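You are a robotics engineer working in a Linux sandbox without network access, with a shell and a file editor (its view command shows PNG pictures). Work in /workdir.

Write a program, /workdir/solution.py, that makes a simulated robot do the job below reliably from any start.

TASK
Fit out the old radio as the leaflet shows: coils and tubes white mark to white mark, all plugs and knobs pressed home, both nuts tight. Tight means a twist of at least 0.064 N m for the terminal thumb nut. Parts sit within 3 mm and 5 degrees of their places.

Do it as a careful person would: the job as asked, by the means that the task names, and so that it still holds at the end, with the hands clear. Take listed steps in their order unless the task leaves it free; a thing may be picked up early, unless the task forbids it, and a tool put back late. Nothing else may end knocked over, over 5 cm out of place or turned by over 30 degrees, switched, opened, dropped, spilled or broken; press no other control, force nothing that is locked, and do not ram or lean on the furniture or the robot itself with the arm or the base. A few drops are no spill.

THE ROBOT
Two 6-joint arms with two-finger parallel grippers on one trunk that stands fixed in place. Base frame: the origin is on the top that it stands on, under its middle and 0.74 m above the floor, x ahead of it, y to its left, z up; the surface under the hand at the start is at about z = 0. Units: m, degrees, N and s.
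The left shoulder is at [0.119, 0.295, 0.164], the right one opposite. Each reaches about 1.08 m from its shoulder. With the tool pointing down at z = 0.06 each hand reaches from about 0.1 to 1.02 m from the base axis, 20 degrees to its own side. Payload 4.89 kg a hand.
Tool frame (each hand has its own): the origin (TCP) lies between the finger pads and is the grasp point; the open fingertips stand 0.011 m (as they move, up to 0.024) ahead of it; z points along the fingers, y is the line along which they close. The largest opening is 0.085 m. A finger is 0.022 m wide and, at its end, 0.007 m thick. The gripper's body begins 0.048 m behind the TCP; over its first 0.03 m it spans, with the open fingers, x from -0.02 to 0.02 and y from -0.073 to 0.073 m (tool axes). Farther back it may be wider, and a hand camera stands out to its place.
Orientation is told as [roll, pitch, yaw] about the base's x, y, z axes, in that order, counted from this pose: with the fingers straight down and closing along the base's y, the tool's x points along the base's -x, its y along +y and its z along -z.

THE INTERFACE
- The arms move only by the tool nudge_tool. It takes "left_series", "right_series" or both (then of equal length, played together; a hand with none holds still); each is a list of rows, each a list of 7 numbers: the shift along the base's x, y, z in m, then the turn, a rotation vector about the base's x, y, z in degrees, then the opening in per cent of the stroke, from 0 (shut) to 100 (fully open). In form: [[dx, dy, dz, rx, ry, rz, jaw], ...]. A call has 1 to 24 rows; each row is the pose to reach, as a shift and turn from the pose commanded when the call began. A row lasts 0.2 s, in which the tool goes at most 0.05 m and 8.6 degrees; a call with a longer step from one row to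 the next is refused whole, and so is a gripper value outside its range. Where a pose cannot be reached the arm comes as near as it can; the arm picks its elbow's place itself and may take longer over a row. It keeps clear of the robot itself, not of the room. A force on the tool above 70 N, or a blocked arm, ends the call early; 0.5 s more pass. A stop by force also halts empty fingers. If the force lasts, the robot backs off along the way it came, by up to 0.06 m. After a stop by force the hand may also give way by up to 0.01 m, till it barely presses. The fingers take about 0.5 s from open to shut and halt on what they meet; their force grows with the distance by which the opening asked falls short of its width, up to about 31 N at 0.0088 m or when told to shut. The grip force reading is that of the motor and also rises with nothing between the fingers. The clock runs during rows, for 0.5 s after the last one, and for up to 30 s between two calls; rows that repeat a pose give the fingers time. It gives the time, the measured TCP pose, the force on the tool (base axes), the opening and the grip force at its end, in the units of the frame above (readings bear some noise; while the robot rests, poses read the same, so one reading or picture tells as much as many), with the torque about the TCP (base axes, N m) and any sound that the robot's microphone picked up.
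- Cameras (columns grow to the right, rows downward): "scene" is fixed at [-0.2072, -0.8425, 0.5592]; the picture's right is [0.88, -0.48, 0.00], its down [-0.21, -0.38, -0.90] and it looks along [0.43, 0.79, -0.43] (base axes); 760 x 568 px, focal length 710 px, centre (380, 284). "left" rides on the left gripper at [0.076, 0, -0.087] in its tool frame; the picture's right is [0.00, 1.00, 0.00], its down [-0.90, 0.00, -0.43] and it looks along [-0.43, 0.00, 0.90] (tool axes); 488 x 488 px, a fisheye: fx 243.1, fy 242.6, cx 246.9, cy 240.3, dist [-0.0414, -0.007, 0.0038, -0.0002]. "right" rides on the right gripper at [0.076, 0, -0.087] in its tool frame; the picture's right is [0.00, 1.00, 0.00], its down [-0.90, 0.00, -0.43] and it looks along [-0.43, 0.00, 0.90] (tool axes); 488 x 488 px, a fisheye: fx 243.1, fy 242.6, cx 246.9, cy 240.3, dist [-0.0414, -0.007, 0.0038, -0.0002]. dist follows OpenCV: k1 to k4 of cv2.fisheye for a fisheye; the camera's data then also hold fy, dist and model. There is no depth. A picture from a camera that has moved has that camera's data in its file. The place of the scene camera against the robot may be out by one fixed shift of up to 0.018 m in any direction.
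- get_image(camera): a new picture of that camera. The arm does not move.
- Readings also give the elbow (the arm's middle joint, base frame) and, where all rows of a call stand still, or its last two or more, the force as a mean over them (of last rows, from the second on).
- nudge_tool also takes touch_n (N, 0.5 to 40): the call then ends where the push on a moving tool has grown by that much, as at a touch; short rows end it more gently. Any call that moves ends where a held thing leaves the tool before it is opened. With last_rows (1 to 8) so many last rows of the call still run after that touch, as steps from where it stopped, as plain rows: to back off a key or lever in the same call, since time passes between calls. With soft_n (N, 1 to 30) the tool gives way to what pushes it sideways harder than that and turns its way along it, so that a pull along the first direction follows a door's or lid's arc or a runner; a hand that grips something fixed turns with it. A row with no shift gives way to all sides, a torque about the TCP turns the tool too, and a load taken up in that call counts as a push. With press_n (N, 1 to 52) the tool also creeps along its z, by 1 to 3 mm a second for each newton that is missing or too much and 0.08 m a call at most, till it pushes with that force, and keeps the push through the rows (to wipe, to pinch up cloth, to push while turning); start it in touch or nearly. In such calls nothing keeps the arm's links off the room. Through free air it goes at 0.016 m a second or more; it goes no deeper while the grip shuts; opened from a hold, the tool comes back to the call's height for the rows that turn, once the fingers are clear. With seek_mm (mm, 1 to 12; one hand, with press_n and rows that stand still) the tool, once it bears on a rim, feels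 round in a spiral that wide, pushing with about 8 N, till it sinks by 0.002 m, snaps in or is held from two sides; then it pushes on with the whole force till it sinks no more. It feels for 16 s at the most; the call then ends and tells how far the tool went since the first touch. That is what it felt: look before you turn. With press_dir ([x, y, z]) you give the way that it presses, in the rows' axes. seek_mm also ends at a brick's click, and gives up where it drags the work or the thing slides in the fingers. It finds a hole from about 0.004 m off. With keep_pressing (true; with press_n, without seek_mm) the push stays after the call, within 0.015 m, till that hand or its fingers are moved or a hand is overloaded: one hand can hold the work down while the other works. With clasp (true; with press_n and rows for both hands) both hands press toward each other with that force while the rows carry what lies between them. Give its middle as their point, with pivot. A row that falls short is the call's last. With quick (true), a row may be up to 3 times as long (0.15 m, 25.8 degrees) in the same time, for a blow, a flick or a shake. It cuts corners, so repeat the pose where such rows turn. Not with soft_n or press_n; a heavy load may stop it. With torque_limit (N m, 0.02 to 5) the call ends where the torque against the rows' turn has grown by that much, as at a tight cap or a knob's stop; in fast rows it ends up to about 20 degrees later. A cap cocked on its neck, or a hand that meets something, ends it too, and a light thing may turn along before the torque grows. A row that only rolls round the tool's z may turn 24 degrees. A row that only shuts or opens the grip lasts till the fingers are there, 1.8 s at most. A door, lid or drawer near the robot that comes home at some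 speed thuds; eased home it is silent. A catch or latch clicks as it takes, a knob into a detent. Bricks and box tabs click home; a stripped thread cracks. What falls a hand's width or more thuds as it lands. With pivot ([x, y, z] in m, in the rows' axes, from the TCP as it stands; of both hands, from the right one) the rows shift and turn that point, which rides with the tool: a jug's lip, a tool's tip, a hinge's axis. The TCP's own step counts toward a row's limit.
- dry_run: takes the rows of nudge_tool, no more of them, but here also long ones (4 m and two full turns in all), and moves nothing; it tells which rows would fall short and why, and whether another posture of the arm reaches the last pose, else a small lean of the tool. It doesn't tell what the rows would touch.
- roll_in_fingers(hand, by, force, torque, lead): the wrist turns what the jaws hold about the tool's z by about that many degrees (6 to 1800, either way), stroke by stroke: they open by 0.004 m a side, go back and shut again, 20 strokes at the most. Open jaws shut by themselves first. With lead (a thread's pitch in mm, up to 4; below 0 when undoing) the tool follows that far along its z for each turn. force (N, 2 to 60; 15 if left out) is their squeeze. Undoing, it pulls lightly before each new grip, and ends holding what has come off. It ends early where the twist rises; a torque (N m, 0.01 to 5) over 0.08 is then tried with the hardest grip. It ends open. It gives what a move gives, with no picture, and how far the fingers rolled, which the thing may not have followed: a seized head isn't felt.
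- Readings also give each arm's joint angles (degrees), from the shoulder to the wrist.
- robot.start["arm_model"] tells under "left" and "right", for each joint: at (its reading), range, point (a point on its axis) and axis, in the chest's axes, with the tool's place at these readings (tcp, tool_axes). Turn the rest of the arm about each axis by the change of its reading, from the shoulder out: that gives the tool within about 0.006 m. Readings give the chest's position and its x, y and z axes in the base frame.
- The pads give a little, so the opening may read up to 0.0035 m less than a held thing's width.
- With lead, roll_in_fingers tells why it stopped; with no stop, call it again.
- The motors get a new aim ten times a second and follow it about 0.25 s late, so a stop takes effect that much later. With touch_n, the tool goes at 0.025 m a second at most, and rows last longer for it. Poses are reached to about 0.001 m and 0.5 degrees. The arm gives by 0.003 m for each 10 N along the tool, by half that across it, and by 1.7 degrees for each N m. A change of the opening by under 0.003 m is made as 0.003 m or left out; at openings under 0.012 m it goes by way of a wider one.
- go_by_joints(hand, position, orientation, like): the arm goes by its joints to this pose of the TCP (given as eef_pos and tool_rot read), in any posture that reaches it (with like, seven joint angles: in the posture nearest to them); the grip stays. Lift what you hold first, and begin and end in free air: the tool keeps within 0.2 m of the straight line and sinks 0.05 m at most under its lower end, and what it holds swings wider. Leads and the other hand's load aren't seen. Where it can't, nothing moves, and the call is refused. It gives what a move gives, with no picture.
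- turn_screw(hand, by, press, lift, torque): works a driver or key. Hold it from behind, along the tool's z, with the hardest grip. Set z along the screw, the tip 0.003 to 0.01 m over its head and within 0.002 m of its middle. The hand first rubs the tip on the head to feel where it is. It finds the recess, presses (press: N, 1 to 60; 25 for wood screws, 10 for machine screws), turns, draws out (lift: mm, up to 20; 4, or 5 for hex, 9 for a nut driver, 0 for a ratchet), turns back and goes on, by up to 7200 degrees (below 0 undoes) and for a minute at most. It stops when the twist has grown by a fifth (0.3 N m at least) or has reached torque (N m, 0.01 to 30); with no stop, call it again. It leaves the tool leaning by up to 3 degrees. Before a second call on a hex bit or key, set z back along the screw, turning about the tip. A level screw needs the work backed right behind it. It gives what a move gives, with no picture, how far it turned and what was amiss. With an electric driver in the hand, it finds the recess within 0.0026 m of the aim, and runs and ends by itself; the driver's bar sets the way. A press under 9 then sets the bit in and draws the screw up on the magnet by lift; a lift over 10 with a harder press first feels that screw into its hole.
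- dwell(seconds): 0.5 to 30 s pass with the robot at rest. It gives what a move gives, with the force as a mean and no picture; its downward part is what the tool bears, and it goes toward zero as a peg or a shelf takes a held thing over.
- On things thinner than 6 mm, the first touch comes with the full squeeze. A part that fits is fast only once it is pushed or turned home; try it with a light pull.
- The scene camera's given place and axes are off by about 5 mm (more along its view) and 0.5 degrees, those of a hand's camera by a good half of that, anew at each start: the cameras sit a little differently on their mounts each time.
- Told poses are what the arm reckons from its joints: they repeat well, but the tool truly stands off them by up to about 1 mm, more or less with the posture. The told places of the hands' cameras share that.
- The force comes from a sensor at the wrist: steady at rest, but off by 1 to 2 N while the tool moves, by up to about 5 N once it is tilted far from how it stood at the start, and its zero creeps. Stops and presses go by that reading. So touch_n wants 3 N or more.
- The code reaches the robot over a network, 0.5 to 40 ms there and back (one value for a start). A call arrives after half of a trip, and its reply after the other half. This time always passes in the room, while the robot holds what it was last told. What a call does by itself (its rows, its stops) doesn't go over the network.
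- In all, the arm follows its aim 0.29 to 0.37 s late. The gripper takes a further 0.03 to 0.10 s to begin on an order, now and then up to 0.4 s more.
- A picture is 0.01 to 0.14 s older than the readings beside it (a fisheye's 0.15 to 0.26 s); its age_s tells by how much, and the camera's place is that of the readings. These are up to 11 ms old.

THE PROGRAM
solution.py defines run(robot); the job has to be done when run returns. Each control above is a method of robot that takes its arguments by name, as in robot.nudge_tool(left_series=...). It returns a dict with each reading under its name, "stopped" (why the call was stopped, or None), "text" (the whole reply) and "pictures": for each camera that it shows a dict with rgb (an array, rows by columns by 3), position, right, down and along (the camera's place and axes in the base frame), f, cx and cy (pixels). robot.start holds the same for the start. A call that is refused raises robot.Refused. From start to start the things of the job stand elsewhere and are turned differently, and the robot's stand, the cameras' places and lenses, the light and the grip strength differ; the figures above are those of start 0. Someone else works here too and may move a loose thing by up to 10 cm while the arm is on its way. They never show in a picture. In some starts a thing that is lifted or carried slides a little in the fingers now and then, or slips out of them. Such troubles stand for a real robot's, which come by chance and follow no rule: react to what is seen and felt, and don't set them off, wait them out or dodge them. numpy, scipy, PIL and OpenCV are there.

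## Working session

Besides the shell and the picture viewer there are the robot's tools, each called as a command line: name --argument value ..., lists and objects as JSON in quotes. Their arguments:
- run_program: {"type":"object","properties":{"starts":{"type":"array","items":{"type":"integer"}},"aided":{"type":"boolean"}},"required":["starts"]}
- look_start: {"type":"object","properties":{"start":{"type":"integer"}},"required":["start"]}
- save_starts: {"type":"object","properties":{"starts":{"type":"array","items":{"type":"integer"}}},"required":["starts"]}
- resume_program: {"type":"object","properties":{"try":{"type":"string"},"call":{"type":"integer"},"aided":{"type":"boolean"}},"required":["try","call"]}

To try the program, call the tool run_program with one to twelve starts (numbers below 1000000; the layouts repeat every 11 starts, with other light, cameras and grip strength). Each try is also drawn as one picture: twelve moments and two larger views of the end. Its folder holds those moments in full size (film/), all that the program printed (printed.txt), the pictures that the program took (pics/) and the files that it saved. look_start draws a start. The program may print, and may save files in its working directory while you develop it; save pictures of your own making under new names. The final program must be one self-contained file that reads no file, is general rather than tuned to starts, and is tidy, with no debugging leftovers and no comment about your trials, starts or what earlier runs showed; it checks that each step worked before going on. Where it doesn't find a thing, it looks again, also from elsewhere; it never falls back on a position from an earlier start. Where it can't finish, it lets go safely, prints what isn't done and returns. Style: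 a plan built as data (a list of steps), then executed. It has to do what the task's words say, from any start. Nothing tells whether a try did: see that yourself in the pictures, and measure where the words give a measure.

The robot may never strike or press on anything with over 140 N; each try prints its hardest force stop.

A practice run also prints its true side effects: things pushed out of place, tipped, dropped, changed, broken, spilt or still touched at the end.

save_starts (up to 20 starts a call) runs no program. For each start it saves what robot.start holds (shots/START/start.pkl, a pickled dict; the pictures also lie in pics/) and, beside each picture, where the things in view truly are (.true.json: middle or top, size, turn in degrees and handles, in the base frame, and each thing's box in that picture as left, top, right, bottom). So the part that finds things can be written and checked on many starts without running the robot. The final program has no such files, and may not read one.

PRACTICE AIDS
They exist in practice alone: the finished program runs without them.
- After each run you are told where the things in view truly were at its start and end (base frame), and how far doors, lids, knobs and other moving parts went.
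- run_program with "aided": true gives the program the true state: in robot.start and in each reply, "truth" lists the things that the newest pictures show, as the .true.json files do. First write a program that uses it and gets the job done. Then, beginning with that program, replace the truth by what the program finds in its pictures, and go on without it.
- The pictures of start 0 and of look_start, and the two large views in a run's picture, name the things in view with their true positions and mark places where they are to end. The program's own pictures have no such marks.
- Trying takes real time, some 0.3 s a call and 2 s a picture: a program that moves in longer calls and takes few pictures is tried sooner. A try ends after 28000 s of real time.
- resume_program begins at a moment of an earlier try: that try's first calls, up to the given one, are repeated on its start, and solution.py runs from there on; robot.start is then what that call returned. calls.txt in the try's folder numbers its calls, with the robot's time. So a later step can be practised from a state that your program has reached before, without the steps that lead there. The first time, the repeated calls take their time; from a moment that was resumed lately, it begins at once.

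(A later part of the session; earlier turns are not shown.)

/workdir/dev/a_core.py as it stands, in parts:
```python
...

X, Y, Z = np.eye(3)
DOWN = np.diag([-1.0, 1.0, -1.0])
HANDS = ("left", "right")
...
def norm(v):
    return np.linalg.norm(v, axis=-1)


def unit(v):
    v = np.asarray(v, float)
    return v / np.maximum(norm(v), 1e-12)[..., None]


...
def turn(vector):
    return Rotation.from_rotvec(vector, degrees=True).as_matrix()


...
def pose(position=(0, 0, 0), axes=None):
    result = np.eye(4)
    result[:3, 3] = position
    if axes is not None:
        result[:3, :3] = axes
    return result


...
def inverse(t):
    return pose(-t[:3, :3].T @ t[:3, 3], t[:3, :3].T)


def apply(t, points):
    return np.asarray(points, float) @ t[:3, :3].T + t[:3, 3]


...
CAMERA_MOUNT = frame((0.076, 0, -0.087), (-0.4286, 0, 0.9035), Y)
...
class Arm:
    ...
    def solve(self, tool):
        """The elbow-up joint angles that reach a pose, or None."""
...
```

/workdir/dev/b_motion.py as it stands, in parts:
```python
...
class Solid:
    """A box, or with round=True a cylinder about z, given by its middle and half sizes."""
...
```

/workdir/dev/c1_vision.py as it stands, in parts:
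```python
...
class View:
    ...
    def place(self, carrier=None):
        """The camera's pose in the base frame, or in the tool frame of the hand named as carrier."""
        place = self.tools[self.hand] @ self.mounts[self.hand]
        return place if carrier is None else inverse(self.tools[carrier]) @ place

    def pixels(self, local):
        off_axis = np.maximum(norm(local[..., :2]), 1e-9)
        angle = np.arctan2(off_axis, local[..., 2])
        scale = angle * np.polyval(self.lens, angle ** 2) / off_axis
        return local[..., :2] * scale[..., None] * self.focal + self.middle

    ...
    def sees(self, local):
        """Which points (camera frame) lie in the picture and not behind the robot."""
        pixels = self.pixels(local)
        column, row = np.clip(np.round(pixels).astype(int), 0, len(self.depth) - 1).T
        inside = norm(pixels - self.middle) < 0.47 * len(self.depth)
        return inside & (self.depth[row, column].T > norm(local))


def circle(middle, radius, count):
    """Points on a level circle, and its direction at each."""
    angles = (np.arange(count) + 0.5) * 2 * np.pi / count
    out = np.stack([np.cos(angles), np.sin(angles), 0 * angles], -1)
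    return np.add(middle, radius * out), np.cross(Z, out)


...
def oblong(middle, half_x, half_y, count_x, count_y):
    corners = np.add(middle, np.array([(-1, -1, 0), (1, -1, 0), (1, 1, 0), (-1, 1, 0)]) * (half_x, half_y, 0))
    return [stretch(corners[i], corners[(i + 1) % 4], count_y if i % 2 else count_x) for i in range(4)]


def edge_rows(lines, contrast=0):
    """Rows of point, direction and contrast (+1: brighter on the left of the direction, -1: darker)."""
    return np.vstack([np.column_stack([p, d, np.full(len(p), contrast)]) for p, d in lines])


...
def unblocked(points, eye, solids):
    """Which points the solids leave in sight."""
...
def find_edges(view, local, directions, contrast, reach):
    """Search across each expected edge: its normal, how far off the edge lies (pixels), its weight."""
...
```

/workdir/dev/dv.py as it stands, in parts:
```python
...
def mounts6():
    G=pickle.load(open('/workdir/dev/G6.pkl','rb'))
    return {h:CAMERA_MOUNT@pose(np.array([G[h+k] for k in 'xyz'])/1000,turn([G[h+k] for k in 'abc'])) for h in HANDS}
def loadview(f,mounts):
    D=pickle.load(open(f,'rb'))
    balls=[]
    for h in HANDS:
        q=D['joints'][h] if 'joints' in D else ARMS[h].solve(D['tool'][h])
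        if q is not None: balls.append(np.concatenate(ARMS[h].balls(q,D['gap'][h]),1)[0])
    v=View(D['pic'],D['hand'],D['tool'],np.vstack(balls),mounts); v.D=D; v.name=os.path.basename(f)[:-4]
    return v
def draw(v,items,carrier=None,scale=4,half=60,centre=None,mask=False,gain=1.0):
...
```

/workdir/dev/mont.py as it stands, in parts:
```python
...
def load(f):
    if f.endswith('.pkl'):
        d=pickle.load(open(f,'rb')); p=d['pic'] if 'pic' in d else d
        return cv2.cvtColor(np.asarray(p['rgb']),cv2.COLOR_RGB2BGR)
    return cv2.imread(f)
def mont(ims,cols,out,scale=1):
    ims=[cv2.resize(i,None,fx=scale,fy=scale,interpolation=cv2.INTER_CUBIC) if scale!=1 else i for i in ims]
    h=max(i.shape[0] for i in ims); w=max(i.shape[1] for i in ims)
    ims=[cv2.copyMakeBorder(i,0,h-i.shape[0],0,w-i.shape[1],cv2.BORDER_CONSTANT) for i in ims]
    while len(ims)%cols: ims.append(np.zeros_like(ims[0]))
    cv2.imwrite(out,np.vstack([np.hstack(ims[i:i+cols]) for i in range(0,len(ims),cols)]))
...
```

```bash
cd /workdir && cat dev/x_util.py dev/e2.py dev/dv.py dev/mont.py
```

```text
import pickle, time
def truth_room(robot):
    room=Room(); things={}
    for t in robot.start['truth']:
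        things.setdefault(t['name'],[])
        if not any(u['centre']==t['centre'] for u in things[t['name']]): things[t['name']].append(t)
    for n,ts in things.items():
        for i,t in enumerate(ts):
            c=np.array(t['centre']); R=turn(Z*t['yaw']); s=np.array(t['size'])
            if n=='leaflet':
                T=pose((c[0],c[1],0),R)@pose((0,-0.0965,0),turn(X*60))
                room.solids[n]=[Solid(T@pose((0,0.153,-0.04)),(0.21,0.153,0.04))]
            elif t['tilt']>45:
                room.solids[f'{n}{i}']=[Solid(pose(c,R@turn(X*90)),s/2,True)]
            else: room.solids[f'{n}{i}']=[Solid(pose(c,R),s/2)]
    return room,things
def snap(b,h,name,**extra):
    b.rest(h,1)
    r=b.robot.get_image(camera=h)
    pickle.dump({'pic':r['pictures'][h],'hand':h,'tool':{k:b.tool(k) for k in HANDS},'gap':{k:b.gap(k) for k in HANDS},'truth':r.get('truth'),**extra},open(f'{name}.pkl','wb'))
    return r
def viewing(target,dist,az,tilt,roll=0):
    """tool pose whose camera looks at target; az: where the camera stands, tilt from vertical"""
    back=turn(Z*az)@turn(Y*tilt)@Z
    cam=frame(np.asarray(target)+back*dist,-back,turn(Z*az)@-Y)
    cam=spun(cam,roll)@pose(axes=turn(X*-10))
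    return cam@inverse(CAMERA_MOUNT)
def show(b,h,tag=''):
    s=b.state; d,a=apart(b.aim[h],b.tool(h))
    print(tag,h,'t',s['time_s'],'pos',s[h+'_eef_pos'],'rot',s[h+'_tool_rot'],'F',s[h+'_force'],'T',s[h+'_wrist_torque'],'gap',s[h+'_finger_gap'],s[h+'_grip_force'],'err',((b.tool(h)-b.aim[h])[:3,3]*1000).round(1),round(a,2),s['stopped'] or '',flush=True)

def run(robot):
    t0=time.time()
    room,things=truth_room(robot); b=Body(robot,room)
    RT=pose((0.28578,0.02622,0),turn(Z*-87.85))
    def do(name,idx,sock,A,mid,topgrip,tag,err=(0,0,0)):
        B=other(A); t=things[name][idx]
        ax=turn(Z*(t['yaw']-90))@X; ax=unit(ax+Z*0.035)
        P=frame(np.array(t['centre'])-ax*mid,ax,turn(Z*t['yaw'])@X)
        g=apply(P,(0,0,0.011)); G=frame((g[0],g[1],0.0265),-Z,-ax)
        b.travel(A,shifted(G,0.07*Z)); snap(b,A,tag+'_hover',part=P)
        b.grip(A,0.046); b.glide(A,G); show(b,A,'down')
        b.grip(A,0); show(b,A,'grip'); del room.solids[f'{name}{idx}']
        inA=inverse(G)@P
        b.load[A]=np.array([[*apply(inA,(0,0,s)),0.019] for s in np.linspace(0,mid*2,5)])
        b.glide(A,shifted(G,0.06*Z)); show(b,A,'lift'); snap(b,A,tag+'_heldA',part=inA)
        s=1 if B=='left' else -1
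        HA=frame((0.33,0,0.2),(0,s,-1),(0,-s,-1)); PH=HA@inA
        HB=frame(apply(PH,(0,0,topgrip)),-PH[:3,2],HA[:3,2])
        b.travel(A,HA); show(b,A,'at handover')
        b.travel(B,shifted(HB,-0.09*HB[:3,2])); b.grip(B,0.056)
        snap(b,B,tag+'_preB'); snap(b,A,tag+'_preA')
        print('spacing',b.spacing(B,b.arms[B].solve(HB)))
        print(b.slide(B,HB,0.06)); show(b,B,'B in'); show(b,A)
        b.grip(B,0); show(b,B,'B grip'); show(b,A)
        snap(b,A,tag+'_bothA')
        b.grip(A,0.06); show(b,B,'A open')
        inB=inverse(HB)@PH; b.load[A]=None
        b.load[B]=np.array([[*apply(inB,(0,0,s)),0.019] for s in np.linspace(0,mid*2,5)])
        b.glide(A,shifted(HA,-0.04*HA[:3,2])); b.grip(A,0.085)
        snap(b,B,tag+'_heldB',part=inB)
        for k,a in enumerate((0,60,120,180)):
            b.glide(A,shifted(HA,-0.04*HA[:3,2]))
            T=spun(HB,(a-90)*1.0); q=b.arms[B].solve(T); print('spin',a,q,b.spacing(B,q))
            b.glide(B,T); snap(b,A,tag+f'_spin{k}',part=b.tool(B)@inB)
        b.glide(B,HB); b.glide(A,shifted(HA,-0.1*HA[:3,2]))
        S=RT@pose(((sock-2.5)*0.056+err[0],0.05454+err[1],0.0411),turn(Z*(-90+err[2])))
        TB=S@inverse(inB)
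        b.travel(B,shifted(TB,0.07*Z)); snap(b,B,tag+'_above',part=inB); show(b,B,'above')
        b.glide(B,shifted(TB,0.018*Z)); snap(b,B,tag+'_near',part=inB); show(b,B,'near')
        for mm in np.arange(16,-12,-1.5):
            st=b.slide(B,shifted(TB,mm/1000*Z)); b.rest(B,1); show(b,B,f'{mm} {1000*(b.tool(B)[2,3]-TB[2,3]):.1f}')
            for k in b.state:
                if 'sound' in k or 'hear' in k: print(k,b.state[k])
            if st or b.force(B)[2]>36: break
        print(b.state['text'])
        snap(b,B,tag+'_in',part=inB)
        b.glide(B,b.tool(B)); b.grip(B,0.05); b.load[B]=None
        b.glide(B,shifted(TB,0.07*Z)); r=snap(b,B,tag+'_after'); print([u for u in r['truth'] if u['name']==name], S[:3,3])
        room.solids[tag]=[Solid(S@pose((0,0,mid+0.007)),(0.019,0.019,mid+0.007),True)]
        b.grip(B,0.085)
    do('red radio coil',0,2,'left',0.0255,0.052,'red')
    print('wall',time.time()-t0,'sim',b.state['time_s'])
    do('detector tube',0,3,'right',0.0385,0.065,'det')
    print('wall',time.time()-t0,'sim',b.state['time_s'])
import sys,glob,os,pickle,time; sys.path.insert(0,'/workdir/dev')
from mont import load,mont
exec(''.join(open(f).read() for f in sorted(glob.glob('/workdir/dev/[a-d]_*.py')+glob.glob('/workdir/dev/[a-d][0-9]_*.py'),key=lambda f:os.path.basename(f).replace('_','0'))))
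np.set_printoptions(suppress=True,linewidth=200,precision=4)
START=pickle.load(open('/workdir/shots/0/start.pkl','rb')); ARMS={h:Arm(h,START) for h in HANDS}
def mounts6():
    G=pickle.load(open('/workdir/dev/G6.pkl','rb'))
    return {h:CAMERA_MOUNT@pose(np.array([G[h+k] for k in 'xyz'])/1000,turn([G[h+k] for k in 'abc'])) for h in HANDS}
def loadview(f,mounts):
    D=pickle.load(open(f,'rb'))
    balls=[]
    for h in HANDS:
        q=D['joints'][h] if 'joints' in D else ARMS[h].solve(D['tool'][h])
        if q is not None: balls.append(np.concatenate(ARMS[h].balls(q,D['gap'][h]),1)[0])
    v=View(D['pic'],D['hand'],D['tool'],np.vstack(balls),mounts); v.D=D; v.name=os.path.basename(f)[:-4]
    return v
def draw(v,items,carrier=None,scale=4,half=60,centre=None,mask=False,gain=1.0):
    cam=inverse(v.place(carrier)); o=np.clip(v.rgb[...,::-1]*gain,0,255).astype(np.uint8).copy()
    if mask: o[v.depth<5]=o[v.depth<5]//2+np.array([70,0,0],np.uint8)
    o=cv2.resize(o,None,fx=scale,fy=scale,interpolation=cv2.INTER_CUBIC); c=None
    for shape,T in items:
        rel=cam@T; e=shape.edges(inverse(rel)[:3,3]); L=apply(rel,e[:,:3]); ok=v.sees(L); uv=v.pixels(L)
        if c is None: c=(uv.min(0)+uv.max(0))/2
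        for u,k in zip(uv,ok): cv2.circle(o,tuple(np.round(((u+0.5)*scale-0.5)*16).astype(int)),12,(255,255,0) if k else (255,0,255),-1,cv2.LINE_AA,4)
    if half is None: return o
    c=np.clip(c if centre is None else centre,half,487-half); x,y=(np.array(c)*scale).astype(int); h=int(half*scale)
    return o[y-h:y+h,x-h:x+h]
import sys,pickle,cv2,numpy as np
def load(f):
    if f.endswith('.pkl'):
        d=pickle.load(open(f,'rb')); p=d['pic'] if 'pic' in d else d
        return cv2.cvtColor(np.asarray(p['rgb']),cv2.COLOR_RGB2BGR)
    return cv2.imread(f)
def mont(ims,cols,out,scale=1):
    ims=[cv2.resize(i,None,fx=scale,fy=scale,interpolation=cv2.INTER_CUBIC) if scale!=1 else i for i in ims]
    h=max(i.shape[0] for i in ims); w=max(i.shape[1] for i in ims)
    ims=[cv2.copyMakeBorder(i,0,h-i.shape[0],0,w-i.shape[1],cv2.BORDER_CONSTANT) for i in ims]
    while len(ims)%cols: ims.append(np.zeros_like(ims[0]))
    cv2.imwrite(out,np.vstack([np.hstack(ims[i:i+cols]) for i in range(0,len(ims),cols)]))
if __name__=='__main__':
    out,cols,scale=sys.argv[1],int(sys.argv[2]),float(sys.argv[3])
    mont([load(f) for f in sys.argv[4:]],cols,out,scale)
```

```bash
cd /workdir && ls runs/005_start6 runs/006_start6 runs/004_start0 && python3 dev/mont.py pics/m1.png 4 0.9 runs/006_start6/red_{hover,heldA,preB,spin1,heldB,above,near,in}.pkl runs/006_start6/det_{hover,heldA,spin0,spin2} 2>/dev/null; python3 dev/mont.py pics/m1.png 4 0.9 runs/006_start6/red_{hover,heldA,preB,spin1,heldB,above,near,in}.pkl runs/006_start6/det_{hover,heldA,spin0,spin2}.pkl; cat shots/6/pics/000_right.true.json | head -60
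```

```text
runs/004_start0:
amp.pkl
calls.txt
dial.pkl
film
film.png
holder.pkl
knob.pkl
leaf0.pkl
leaf1.pkl
leaf2.pkl
leaf3.pkl
leaf4.pkl
leaf5.pkl
leaf6.pkl
leaf7.pkl
leaf8.pkl
leaf9.pkl
nut.pkl
pics
printed.txt
radio0.pkl
radio1.pkl
radio2.pkl
red.pkl
solution.py
top.pkl
top2.pkl

runs/005_start6:
calls.txt
filament_0.pkl
filament_1.pkl
filament_3.pkl
film
film.png
green_3.pkl
pics
printed.txt
rad_left_0.pkl
rad_left_1.pkl
rad_left_10.pkl
rad_left_2.pkl
rad_left_3.pkl
rad_left_4.pkl
rad_left_5.pkl
rad_left_6.pkl
rad_left_7.pkl
rad_left_8.pkl
rad_left_9.pkl
rad_right_0.pkl
rad_right_1.pkl
rad_right_10.pkl
rad_right_2.pkl
rad_right_3.pkl
rad_right_4.pkl
rad_right_5.pkl
rad_right_6.pkl
rad_right_7.pkl
rad_right_8.pkl
rad_right_9.pkl
red_0.pkl
red_2.pkl
solution.py
terminal_1.pkl
terminal_3.pkl
tuning_0.pkl
tuning_1.pkl
tuning_2.pkl

runs/006_start6:
calls.txt
det_above.pkl
det_after.pkl
det_bothA.pkl
det_heldA.pkl
det_heldB.pkl
det_hover.pkl
det_in.pkl
det_near.pkl
det_preA.pkl
det_preB.pkl
det_spin0.pkl
det_spin1.pkl
det_spin2.pkl
det_spin3.pkl
film
film.png
pics
printed.txt
red_above.pkl
red_after.pkl
red_bothA.pkl
red_heldA.pkl
red_heldB.pkl
red_hover.pkl
red_in.pkl
red_near.pkl
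red_preA.pkl
red_preB.pkl
red_spin0.pkl
red_spin1.pkl
red_spin2.pkl
red_spin3.pkl
solution.py
{"time_s": 0.0, "things": [{"name": "breadboard radio", "centre": [0.288, 0.026, 0.033], "size": [0.36, 0.176, 0.066], "yaw": -88.0, "tilt": 0, "foot_top_z": [0.0, 0.066], "box": [260, -6, 478, 143]}, {"name": "green radio coil", "centre": [0.136, 0.286, 0.017], "size": [0.036, 0.036, 0.079], "yaw": 155.0, "tilt": 88, "foot_top_z": [-0.006, 0.039]}, {"name": "red radio coil", "centre": [0.429, 0.171, 0.017], "size": [0.036, 0.036, 0.079], "yaw": 152.0, "tilt": 88, "foot_top_z": [-0.006, 0.039], "box": [414, 124, 449, 168]}, {"name": "detector tube", "centre": [0.428, 0.067, 0.017], "size": [0.037, 0.037, 0.105], "yaw": 169.0, "tilt": 88, "foot_top_z": [-0.008, 0.042], "box": [363, 111, 416, 154]}, {"name": "amplifier tube", "centre": [0.344, 0.476, 0.017], "size": [0.037, 0.037, 0.105], "yaw": 119.0, "tilt": 88, "foot_top_z": [-0.008, 0.042], "box": [492, 142, 498, 159]}, {"name": "amplifier tube", "centre": [0.485, 0.402, 0.017], "size": [0.037, 0.037, 0.105], "yaw": -39.0, "tilt": 88, "foot_top_z": [-0.008, 0.042], "box": [473, 167, 490, 207]}, {"name": "amplifier tube", "centre": [0.444, 0.284, 0.017], "size": [0.037, 0.037, 0.105], "yaw": -41.0, "tilt": 88, "foot_top_z": [-0.008, 0.042], "box": [448, 137, 472, 185]}, {"name": "tuning dial", "centre": [0.234, -0.389, 0.013], "size": [0.07, 0.07, 0.025], "yaw": -70.0, "tilt": 0, "foot_top_z": [0.0, 0.025], "box": [104, 13, 155, 56]}, {"name": "tuning dial", "centre": [0.407, -0.354, 0.013], "size": [0.07, 0.07, 0.025], "yaw": 8.0, "tilt": 0, "foot_top_z": [0.0, 0.025], "box": [120, 89, 166, 136]}, {"name": "filament knob", "centre": [0.474, -0.23, 0.013], "size": [0.042, 0.042, 0.025], "yaw": 29.0, "tilt": 0, "foot_top_z": [0.0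, 0.025], "box": [202, 131, 229, 158]}, {"name": "terminal thumb nut", "centre": [0.486, -0.06, 0.006], "size": [0.018, 0.018, 0.011], "yaw": 106.0, "tilt": 0, "foot_top_z": [0.0, 0.011], "box": [315, 149, 329, 161]}, {"name": "terminal thumb nut", "centre": [0.395, -0.201, 0.006], "size": [0.018, 0.018, 0.011], "yaw": 85.0, "tilt": 0, "foot_top_z": [0.0, 0.011], "box": [227, 90, 240, 102]}, {"name": "leaflet", "centre": [0.62, 0.066, 0.133], "size": [0.42, 0.193, 0.265], "yaw": -89.0, "tilt": 0, "foot_top_z": [0.0, 0.265], "box": [263, 174, 505, 387]}, {"name": "tube holder", "centre": [0.333, 0.355, 0.01], "size": [0.12, 0.172, 0.02], "yaw": -90.0, "tilt": 0, "foot_top_z": [0.0, 0.02], "box": [428, 61, 500, 170]}]}
```

View /workdir/pics/m1.png

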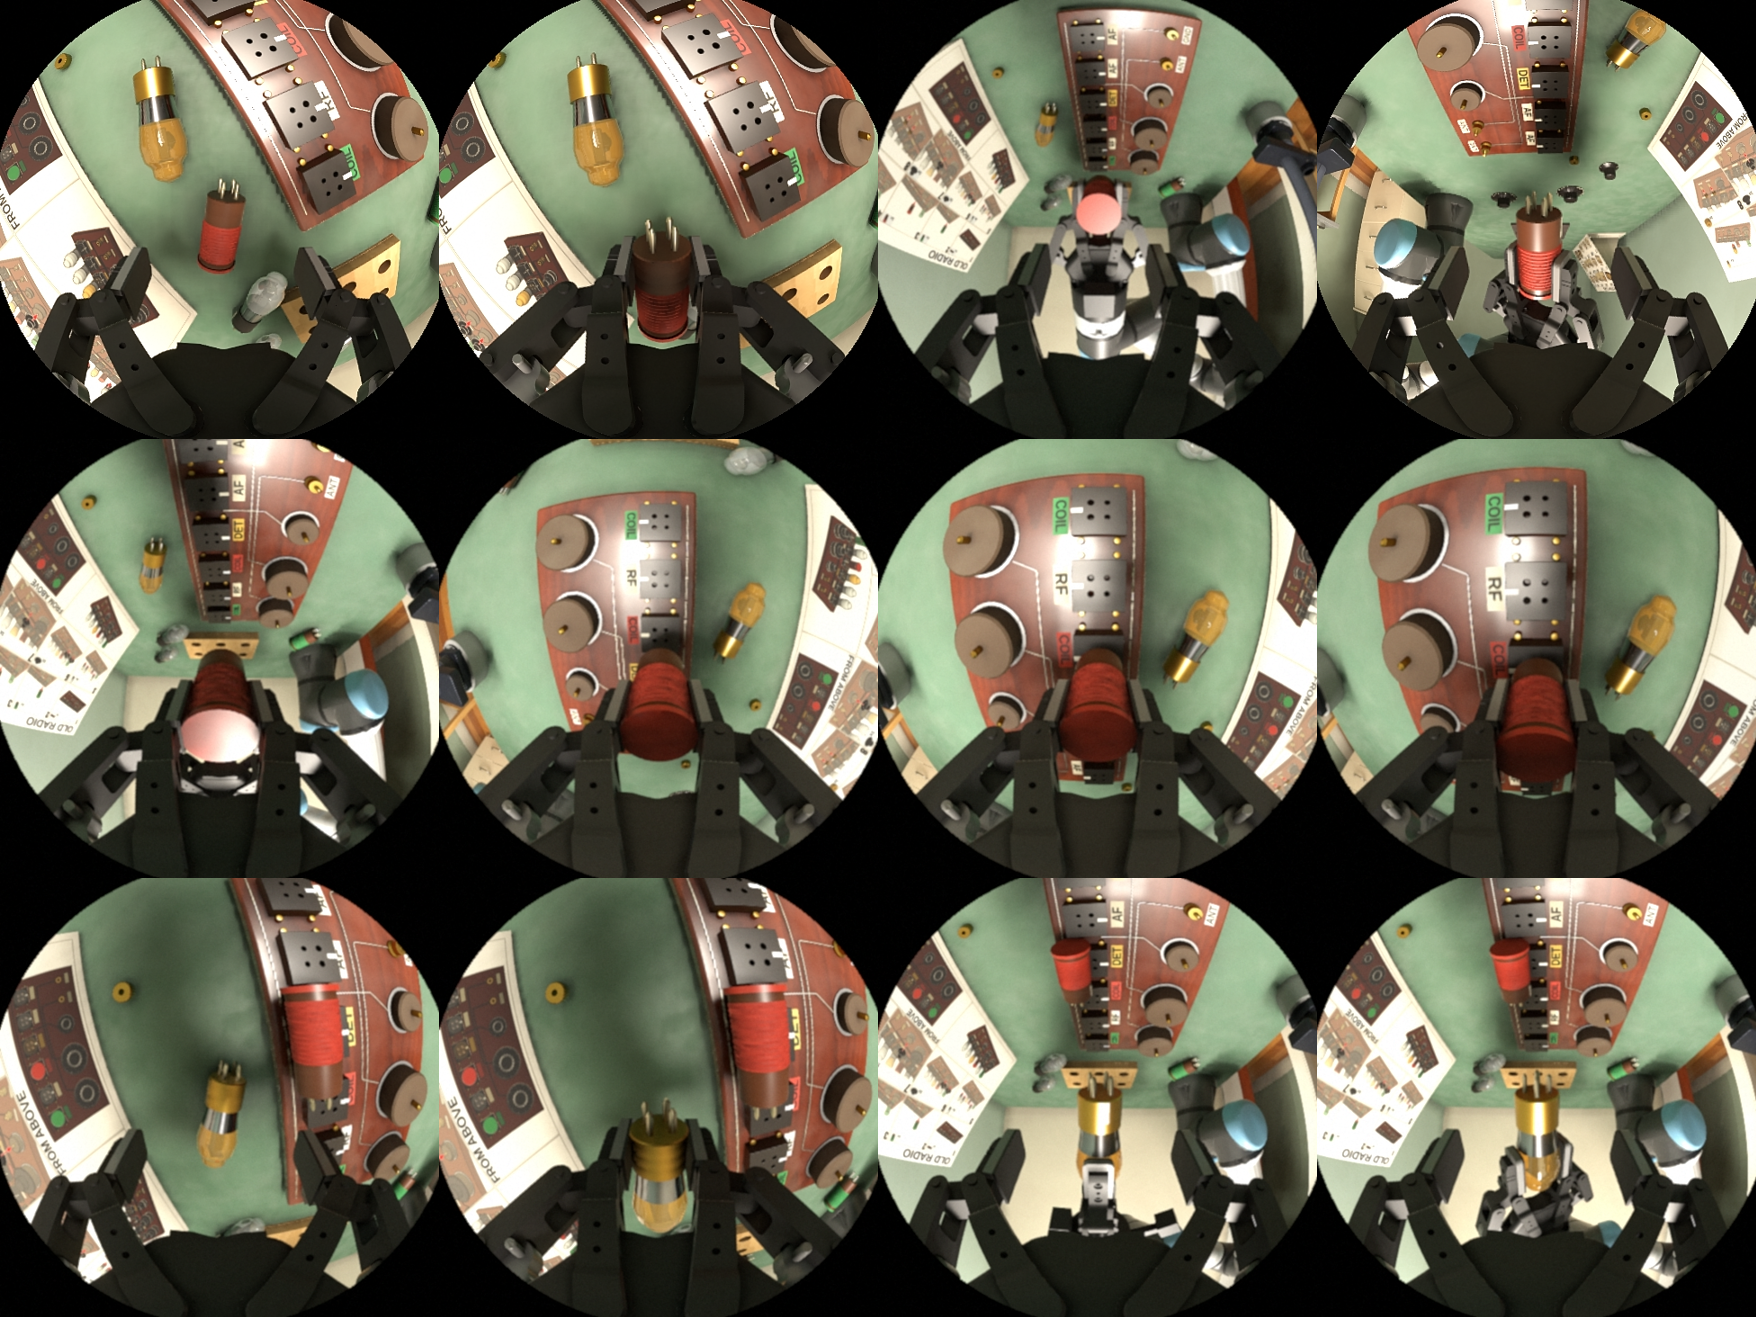

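```bash
cd /workdir && python3 dev/mont.py pics/m1.png 3 1.3 runs/005_start6/rad_right_{0,3,6}.pkl runs/005_start6/{tuning_0,filament_1,terminal_1}.pkl; cat runs/005_start6/solution.py | tail -32
```

```text
    pickle.dump({'pic':r['pictures'][h],'hand':h,'tool':{k:b.tool(k) for k in HANDS},'gap':{k:b.gap(k) for k in HANDS},'truth':r.get('truth'),**extra},open(f'{name}.pkl','wb'))
    return r
def viewing(target,dist,az,tilt,roll=0):
    """tool pose whose camera looks at target; az: where the camera stands, tilt from vertical"""
    back=turn(Z*az)@turn(Y*tilt)@Z
    cam=frame(np.asarray(target)+back*dist,-back,turn(Z*az)@-Y)
    cam=spun(cam,roll)@pose(axes=turn(X*-10))
    return cam@inverse(CAMERA_MOUNT)
def show(b,h,tag=''):
    s=b.state; d,a=apart(b.aim[h],b.tool(h))
    print(tag,h,'t',s['time_s'],'pos',s[h+'_eef_pos'],'rot',s[h+'_tool_rot'],'F',s[h+'_force'],'T',s[h+'_wrist_torque'],'gap',s[h+'_finger_gap'],s[h+'_grip_force'],'err',((b.tool(h)-b.aim[h])[:3,3]*1000).round(1),round(a,2),s['stopped'] or '',flush=True)

def run(robot):
    t0=time.time()
    room,things=truth_room(robot); b=Body(robot,room)
    rad=things['breadboard radio'][0]; RT=pose((*rad['centre'][:2],0),turn(Z*rad['yaw']))
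    k=0
    def tryview(h,tgt,dist,az,tilt,name):
        T=viewing(tgt,dist,az,tilt); q=b.arms[h].solve(T)
        if q is None or b.clearance(h,q)[0]<0.012 or b.stump_spacing(h,q)[0]<0.02 or (b.hull(h,q)[2][0,:,2]).min()<0.015: print('skip',name); return
        try: b.travel(h,T)
        except Trouble as e: print(e); return
        snap(b,h,name); show(b,h,name)
    for h in ['right','left']:
        for j,(u,az,tilt,d) in enumerate([(-0.1,180,10,0.19),(0,180,10,0.19),(0.1,180,10,0.19),(0,90,10,0.22),(0,0,10,0.2),(0,-90,10,0.22),(0.1,0,45,0.17),(0,0,45,0.17),(-0.1,0,45,0.17),(0.12,90,50,0.17),(-0.12,-90,50,0.17)]):
            tryview(h,apply(RT,(u,0,0.03)),d,az,tilt,f'rad_{h}_{j}')
    print('wall',time.time()-t0,'sim',b.state['time_s'])
    for n,h in [('red radio coil','right'),('filament knob','right'),('terminal thumb nut','right'),('tuning dial','left'),('green radio coil','left')]:
        t=things[n][0]
        for j,(az,tilt) in enumerate([(180,10),(90,50),(0,40),(-90,50)]):
            tryview(h,t['centre'],0.135,az,tilt,f'{n.split()[0]}_{j}')
    print('wall',time.time()-t0,'sim',b.state['time_s'])
```

View /workdir/pics/m1.png

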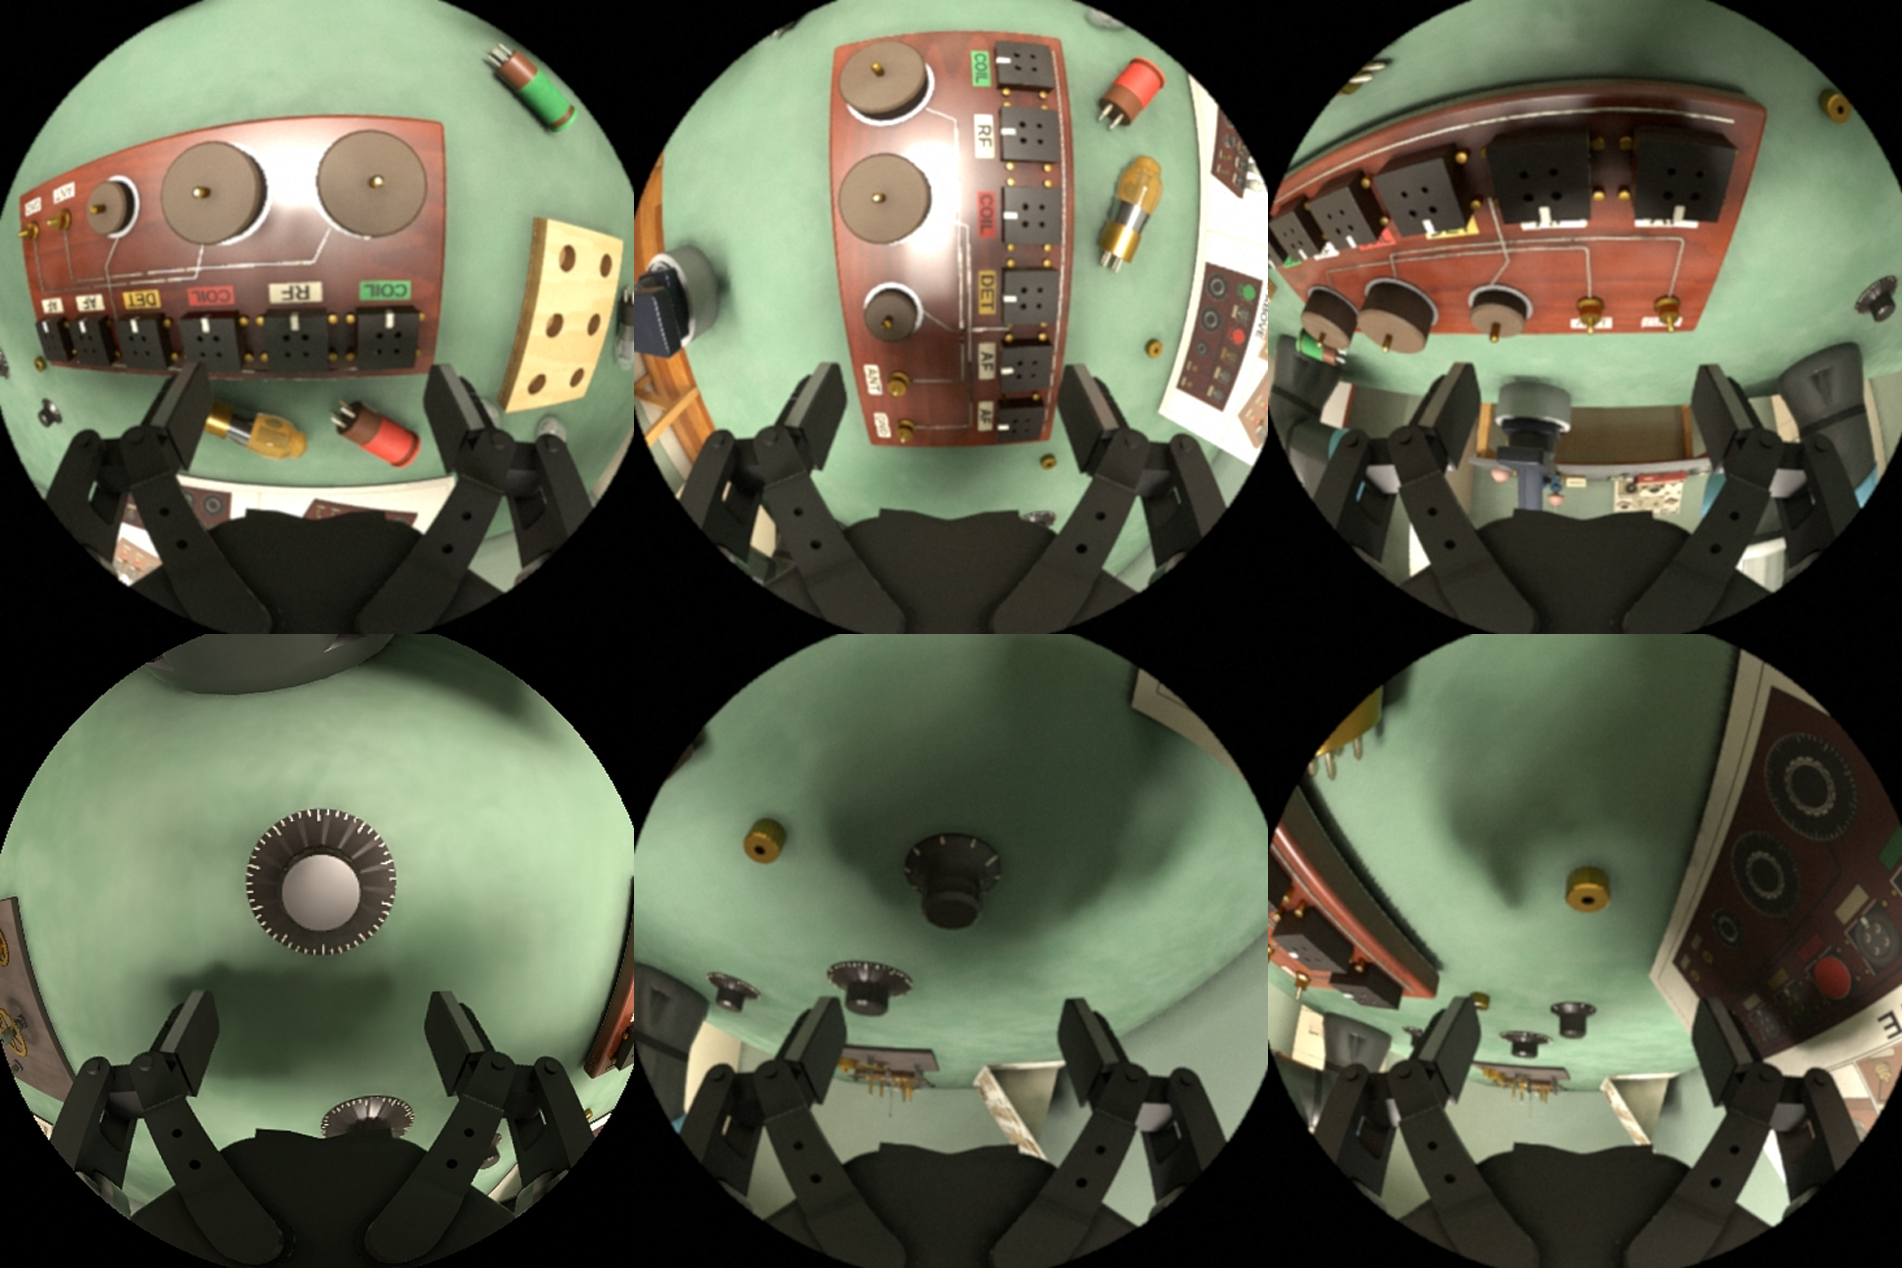

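```bash
cd /workdir && cat > dev/c2_shapes.py <<'EOF'


# ---------------------------------------------------------------------------------------------
# The shapes of the radio and its parts (tables in mm)
# ---------------------------------------------------------------------------------------------

class Turned:
    """A round body about an upright axis, given by its outline as (height, radius) pairs."""

    def __init__(self, outline, at=(0, 0), spacing=2.5):
        self.heights, self.radii = np.array(outline, float).T * MM
        low, high = self.heights[0], self.heights[-1]
        self.foot = np.append(at, 0) * MM
        self.place = pose(self.foot + Z * (low + high) / 2)
        self.half = np.array([self.radii.max(), self.radii.max(), (high - low) / 2])
        self.stations = np.array([
            (z0 + (z1 - z0) * share, r0 + (r1 - r0) * share, (r1 - r0) / (z1 - z0))
            for (z0, r0), (z1, r1) in zip(outline, outline[1:]) if z1 > z0
            for share in np.linspace(0, 1, int((z1 - z0) / spacing) + 3)[1:-1]]) * (MM, MM, 1)

    def radius(self, height):
        return np.interp(height, self.heights, self.radii)

    def distance(self, points):
        local = points - self.foot
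        over = np.stack([norm(local[..., :2]) - self.radius(local[..., 2]),
                         abs(local[..., 2] - self.place[2, 3]) - self.half[2]], -1)
        return norm(np.maximum(over, 0)) + np.minimum(over.max(-1), 0)

    def ring(self, height, radius=None, count=None):
        radius = self.radius(height * MM) if radius is None else radius * MM
        return circle(self.foot + Z * height * MM, radius, count or int(12 + radius / MM))

    def contour(self, eye):
        """Its outline as seen from the eye; rows of stretches that have none hold NaN."""
        eye = eye - self.foot
        height, radius, slope = np.tile(self.stations, (2, 1)).T
        cosine = (radius + slope * (eye[2] - height)) / max(norm(eye[:2]), 1e-6)
        swing = np.arccos(np.where(abs(cosine) < 0.95, cosine, np.nan)) * np.repeat([1, -1], len(self.stations))
        angle = np.arctan2(eye[1], eye[0]) + swing
        out = np.stack([np.cos(angle), np.sin(angle), 0 * angle], -1)
        return self.foot + radius[:, None] * out + height[:, None] * Z, unit(slope[:, None] * out + Z)


class Shape:
    """Bodies that hide what lies behind them, and the edges that show on them."""

    def __init__(self, bodies, *marks):
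        self.bodies, self.marks = bodies, np.vstack(marks)

    def lines(self, eye):
        contours = [edge_rows([body.contour(eye)]) for body in self.bodies if isinstance(body, Turned)]
        return np.vstack([self.marks] + contours)

    def edges(self, eye):
        lines = self.lines(eye)
        lines = lines[np.isfinite(lines[:, 0])]
        return lines[unblocked(lines[:, :3], eye, self.bodies)]
EOF
sed -i 's/^X, Y, Z = np.eye(3)/MM = 0.001\nX, Y, Z = np.eye(3)/' dev/a_core.py
cat > dev/refine.py <<'EOF'
"""offline: refine shape parameters + poses + mounts by Gauss-Newton on edges"""
from dv import *
def refine(build,P,S,obs,mounts,reaches=(4,3,2,2,1.5,1.5),verbose=True):
    """P: dict of values, S: dict of sigmas. obs: list of (view, fn(P)->rel 4x4 (object in camera)). build(P,tag)->shape"""
    keys=[k for k in S if S[k]>0]; P0=dict(P); P=dict(P)
    for reach in reaches:
        J=[];O=[];W=[]
        shapes={}
        def sh(Q,k,tag):
            if (k,tag) not in shapes: shapes[k,tag]=build(Q,tag)
            return shapes[k,tag]
        for v,fn,tag in obs:
            rel=fn(P); eye=inverse(rel)[:3,3]; s=sh(P,None,tag); L=s.lines(eye)
            ok=np.isfinite(L[:,0]); L2=np.nan_to_num(L); ok&=unblocked(L2[:,:3],eye,s.bodies); ok&=v.sees(apply(rel,L2[:,:3]))
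            if ok.sum()<3: continue
            loc=apply(rel,L[ok,:3]); n,o,w=find_edges(v,loc,L[ok,3:6]@rel[:3,:3].T,L[ok,6],reach); px=v.pixels(loc)
            j=np.zeros((ok.sum(),len(keys)))
            for i,k in enumerate(keys):
                Q=dict(P); Q[k]+=1e-3
                r2=fn(Q); s2=sh(Q,k,tag) if not k.startswith('_') else s
                if k.startswith('_') and np.allclose(r2,rel,atol=1e-12): continue
                M=s2.lines(eye) if not k.startswith('_') else L
                if len(M)!=len(L): continue
                j[:,i]=np.nan_to_num(((v.pixels(apply(r2,M[ok,:3]))-px)*n).sum(-1)/1e-3*S[k])
            J.append(j);O.append(o);W.append(w)
        J=np.vstack(J);O=np.concatenate(O);W=np.concatenate(W)
        cur=np.array([(P[k]-P0[k])/S[k] for k in keys]); step=np.zeros(len(keys))
        for width in (1,0.7,0.5,0.4,0.4,0.4):
            t=W/(1+((O-J@step)/(width*reach))**2)**2/reach
            H=J.T@(J*t[:,None])+np.eye(len(keys)); step=np.linalg.solve(H,J.T@(t*O)-cur)
        for k,s in zip(keys,step): P[k]+=s*S[k]
        r=O-J@step
        if verbose: print('reach',reach,'n',len(O),'support',np.mean(W*np.exp(-0.5*(r/0.8)**2)).round(3),'mad',np.median(abs(r[W>0.5])).round(3))
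    sd=np.sqrt(np.diag(np.linalg.inv(H)))*[S[k] for k in keys]
    print('  '.join(f'{k}={P[k]:.2f}±{e:.2f}' for k,e in zip(keys,sd)))
    return P
def six(P,name): return pose(np.array([P['_'+name+k] for k in 'xyz'])/1000,turn([P['_'+name+k] for k in 'abc']))
def addsix(P,S,name,sp,sr,init=None):
    sp=np.broadcast_to(sp,3); sr=np.broadcast_to(sr,3)
    for i,k in enumerate('xyzabc'):
        P['_'+name+k]=0.0 if init is None else init[i]; S['_'+name+k]=[*sp,*sr][i]
EOF
cat > dev/t_radio.py <<'EOF'
from refine import *
def box(mid,half): return Solid(pose(np.array(mid)*MM),np.array(half)*MM)
def build(P,tag=None):
    g=type('g',(),P)
    bodies=[box((0,0,g.bz/2),(g.bx,g.by,g.bz/2))]; plain=oblong(np.array((0,0,g.bz))*MM,g.bx*MM,g.by*MM,30,16); bright=[]; dark=[]
    for i in range(6):
        x=(i-2.5)*g.pitch
        bodies.append(box((x,g.sy,g.sz/2),(g.sh,g.sh,g.sz/2)))
        plain+=oblong(np.array((x,g.sy,g.sz))*MM,g.sh*MM,g.sh*MM,4,4)
        bright+=oblong(np.array((x,g.sy+g.my,g.sz+0.2))*MM,g.mw*MM,g.mh*MM,2,1)
        (plain if i in (0,2,3) else bright).extend(oblong(np.array((x,g.ly,g.bz))*MM,g.lw*MM,g.lh*MM,5,2))
        for u in (-1,1):
            for w in (-1,1): dark.append(circle(np.array((x+u*g.hp,g.sy+w*g.hp,g.sz))*MM,(g.h1 if w<0 else g.h2)*MM,4))
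    for x,y,r,z,top in ((g.d1x,g.dy,g.dr,g.dz,g.dt),(g.d2x,g.dy,g.dr,g.dz,g.dt),(g.d3x,g.d3y,g.d3r,g.d3z,g.d3t)):
        drum=Turned([(27,r),(z,r)],(x,y),spacing=7); shaft=Turned([(z,g.sr),(top,g.sr)],(x,y),spacing=4.1)
        bodies+=[drum,shaft]; plain+=[drum.ring(z,count=30),shaft.ring(top,count=8)]
    for x in (g.p1x,g.p2x):
        fl=Turned([(25,g.fr),(g.fz,g.fr)],(x,g.py),spacing=20); st=Turned([(g.fz,g.pr),(g.pt,g.pr)],(x,g.py),spacing=4.4)
        bodies+=[fl,st]; plain+=[fl.ring(g.fz,count=12),st.ring(g.pt,count=6)]
        bright+=oblong(np.array((x,g.ty,g.bz))*MM,g.tw*MM,g.th*MM,5,2)
    return Shape(bodies,edge_rows(plain),edge_rows(bright,1),edge_rows(dark,-1))
P=dict(bx=180,by=88,bz=25,pitch=56,sy=52,sz=41.1,sh=19,my=-15.2,mw=2.3,mh=4.7,ly=23.2,lw=16.4,lh=6.5,hp=5.66,h1=1.75,h2=1.43,d1x=-128,d2x=-42,dy=-42,dr=29,dz=51,dt=66,d3x=40,d3y=-46,d3r=19,d3z=39,d3t=54,sr=3.17,p1x=100,p2x=150,py=-48,fr=7,fz=32,pr=2,pt=48,ty=-69.8,tw=14.7,th=6.2)
S={k:1.0 for k in P}; S.update(fz=3,pt=3)
G=pickle.load(open('/workdir/dev/G6.pkl','rb'))
for h in HANDS: addsix(P,S,h,3,0.4,[G[h+k] for k in 'xyzabc'])
addsix(P,S,'R',(3,3,0.01),(0.1,0.1,1))
R0=pose((0.28578,0.02622,0),turn(Z*-87.85))@pose((0,0.00245,0))
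m=mounts6(); obs=[]
for f in sorted(glob.glob('/workdir/runs/005_start6/rad_*.pkl')):
    v=loadview(f,m); addsix(P,S,v.name,0.3,0.05)
    obs.append((v,lambda P,v=v:inverse(v.tools[v.hand]@six(P,v.name)@CAMERA_MOUNT@six(P,v.hand))@R0@six(P,'R'),0))
if __name__=='__main__':
    t=time.time(); P=refine(build,P,S,obs,m,reaches=(3,2,2,1.5)); print(time.time()-t)
    pickle.dump(P,open('/workdir/dev/Pradio.pkl','wb'))
    ims=[]
    for v,fn,_ in obs:
        if v.name in ('rad_right_2','rad_right_6','rad_left_9','rad_left_7'): ims.append(draw(v,[(build(P),v.place()@fn(P))],scale=3,half=150))
    mont(ims,2,'/workdir/pics/m1.png')
EOF
cd dev && python3 t_radio.py | fold -w 220
```

```text
reach 3 n 11807 support 0.755 mad 0.316
reach 2 n 11792 support 0.774 mad 0.286
reach 2 n 11787 support 0.775 mad 0.284
reach 1.5 n 11784 support 0.777 mad 0.275
bx=177.60±0.16  by=86.23±0.08  bz=25.28±0.15  pitch=56.04±0.04  sy=52.52±0.09  sz=40.84±0.13  sh=19.04±0.04  my=-15.15±0.07  mw=2.25±0.09  mh=4.58±0.06  ly=23.52±0.08  lw=16.31±0.07  lh=6.47±0.04  hp=5.66±0.03  h1=1.80±0
.04  h2=1.49±0.04  d1x=-128.23±0.12  d2x=-42.03±0.08  dy=-41.68±0.10  dr=28.97±0.05  dz=50.90±0.15  dt=64.48±0.20  d3x=39.93±0.09  d3y=-45.56±0.11  d3r=18.95±0.06  d3z=39.02±0.19  d3t=52.65±0.27  sr=3.00±0.05  p1x=100.07
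±0.13  p2x=150.18±0.18  py=-47.56±0.13  fr=7.09±0.11  fz=30.71±0.23  pr=2.06±0.09  pt=47.25±0.27  ty=-69.66±0.13  tw=14.69±0.15  th=6.19±0.09  _leftx=-0.34±0.13  _lefty=0.29±0.13  _leftz=1.08±0.12  _lefta=-0.63±0.03  _le
ftb=0.11±0.03  _leftc=-0.08±0.04  _rightx=1.22±0.14  _righty=-1.10±0.14  _rightz=4.79±0.20  _righta=-0.31±0.04  _rightb=0.06±0.03  _rightc=-0.32±0.04  _Rx=0.02±0.05  _Ry=-0.33±0.09  _Rz=-0.00±0.01  _Ra=-0.04±0.06  _Rb=0.
04±0.02  _Rc=0.01±0.04  _rad_left_0x=-0.28±0.17  _rad_left_0y=0.15±0.17  _rad_left_0z=-0.05±0.17  _rad_left_0a=0.01±0.04  _rad_left_0b=-0.01±0.05  _rad_left_0c=-0.02±0.04  _rad_left_1x=-0.15±0.15  _rad_left_1y=0.08±0.16 
 _rad_left_1z=0.00±0.30  _rad_left_1a=-0.00±0.04  _rad_left_1b=-0.01±0.05  _rad_left_1c=-0.01±0.04  _rad_left_10x=0.00±0.30  _rad_left_10y=-0.18±0.16  _rad_left_10z=-0.15±0.18  _rad_left_10a=0.01±0.05  _rad_left_10b=-0.0
0±0.05  _rad_left_10c=-0.01±0.04  _rad_left_2x=-0.25±0.16  _rad_left_2y=0.00±0.30  _rad_left_2z=0.00±0.30  _rad_left_2a=0.01±0.04  _rad_left_2b=-0.01±0.05  _rad_left_2c=0.04±0.04  _rad_left_3x=-0.02±0.16  _rad_left_3y=0.
39±0.16  _rad_left_3z=0.00±0.30  _rad_left_3a=-0.02±0.05  _rad_left_3b=0.01±0.04  _rad_left_3c=0.00±0.04  _rad_left_4x=0.15±0.16  _rad_left_4y=-0.12±0.16  _rad_left_4z=0.00±0.30  _rad_left_4a=0.01±0.04  _rad_left_4b=0.01
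±0.05  _rad_left_4c=0.00±0.04  _rad_left_5x=0.05±0.17  _rad_left_5y=-0.09±0.16  _rad_left_5z=0.00±0.30  _rad_left_5a=0.00±0.05  _rad_left_5b=0.02±0.04  _rad_left_5c=0.01±0.04  _rad_left_6x=0.18±0.15  _rad_left_6y=-0.20±0
.16  _rad_left_6z=0.00±0.30  _rad_left_6a=0.00±0.04  _rad_left_6b=0.01±0.05  _rad_left_6c=0.00±0.04  _rad_left_7x=0.15±0.14  _rad_left_7y=-0.01±0.14  _rad_left_7z=-0.15±0.16  _rad_left_7a=0.00±0.04  _rad_left_7b=0.01±0.0
5  _rad_left_7c=-0.00±0.03  _rad_left_8x=0.19±0.15  _rad_left_8y=-0.09±0.16  _rad_left_8z=0.00±0.30  _rad_left_8a=-0.01±0.04  _rad_left_8b=0.01±0.05  _rad_left_8c=-0.01±0.04  _rad_left_9x=0.00±0.30  _rad_left_9y=0.06±0.1
6  _rad_left_9z=-0.20±0.18  _rad_left_9a=-0.01±0.05  _rad_left_9b=-0.00±0.05  _rad_left_9c=-0.00±0.04  _rad_right_0x=0.17±0.17  _rad_right_0y=0.00±0.30  _rad_right_0z=0.10±0.17  _rad_right_0a=0.00±0.04  _rad_right_0b=0.0
1±0.05  _rad_right_0c=-0.01±0.04  _rad_right_1x=0.19±0.15  _rad_right_1y=-0.22±0.17  _rad_right_1z=0.00±0.30  _rad_right_1a=0.02±0.04  _rad_right_1b=0.01±0.05  _rad_right_1c=-0.00±0.04  _rad_right_10x=0.00±0.30  _rad_rig
ht_10y=0.15±0.17  _rad_right_10z=-0.11±0.22  _rad_right_10a=-0.00±0.05  _rad_right_10b=0.00±0.05  _rad_right_10c=-0.00±0.04  _rad_right_2x=0.00±0.16  _rad_right_2y=-0.08±0.17  _rad_right_2z=0.00±0.30  _rad_right_2a=0.00±
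0.04  _rad_right_2b=-0.01±0.05  _rad_right_2c=0.03±0.04  _rad_right_3x=-0.17±0.17  _rad_right_3y=-0.24±0.17  _rad_right_3z=0.00±0.30  _rad_right_3a=0.02±0.05  _rad_right_3b=-0.01±0.04  _rad_right_3c=-0.01±0.04  _rad_righ
t_4x=-0.26±0.16  _rad_right_4y=0.02±0.16  _rad_right_4z=0.00±0.30  _rad_right_4a=0.00±0.04  _rad_right_4b=-0.01±0.05  _rad_right_4c=0.03±0.04  _rad_right_5x=0.11±0.17  _rad_right_5y=0.20±0.17  _rad_right_5z=0.00±0.30  _r
ad_right_5a=-0.02±0.05  _rad_right_5b=0.01±0.04  _rad_right_5c=-0.01±0.04  _rad_right_6x=-0.03±0.15  _rad_right_6y=0.00±0.30  _rad_right_6z=0.00±0.30  _rad_right_6a=0.00±0.04  _rad_right_6b=0.00±0.05  _rad_right_6c=-0.00
±0.04  _rad_right_7x=0.01±0.14  _rad_right_7y=0.18±0.15  _rad_right_7z=0.00±0.30  _rad_right_7a=-0.01±0.04  _rad_right_7b=-0.00±0.05  _rad_right_7c=-0.01±0.04  _rad_right_8x=-0.22±0.15  _rad_right_8y=0.08±0.15  _rad_righ
t_8z=0.00±0.30  _rad_right_8a=-0.00±0.04  _rad_right_8b=-0.00±0.05  _rad_right_8c=0.00±0.04  _rad_right_9x=0.00±0.30  _rad_right_9y=-0.11±0.16  _rad_right_9z=-0.02±0.21  _rad_right_9a=-0.00±0.05  _rad_right_9b=-0.00±0.05
  _rad_right_9c=0.00±0.04
4.243376970291138
```

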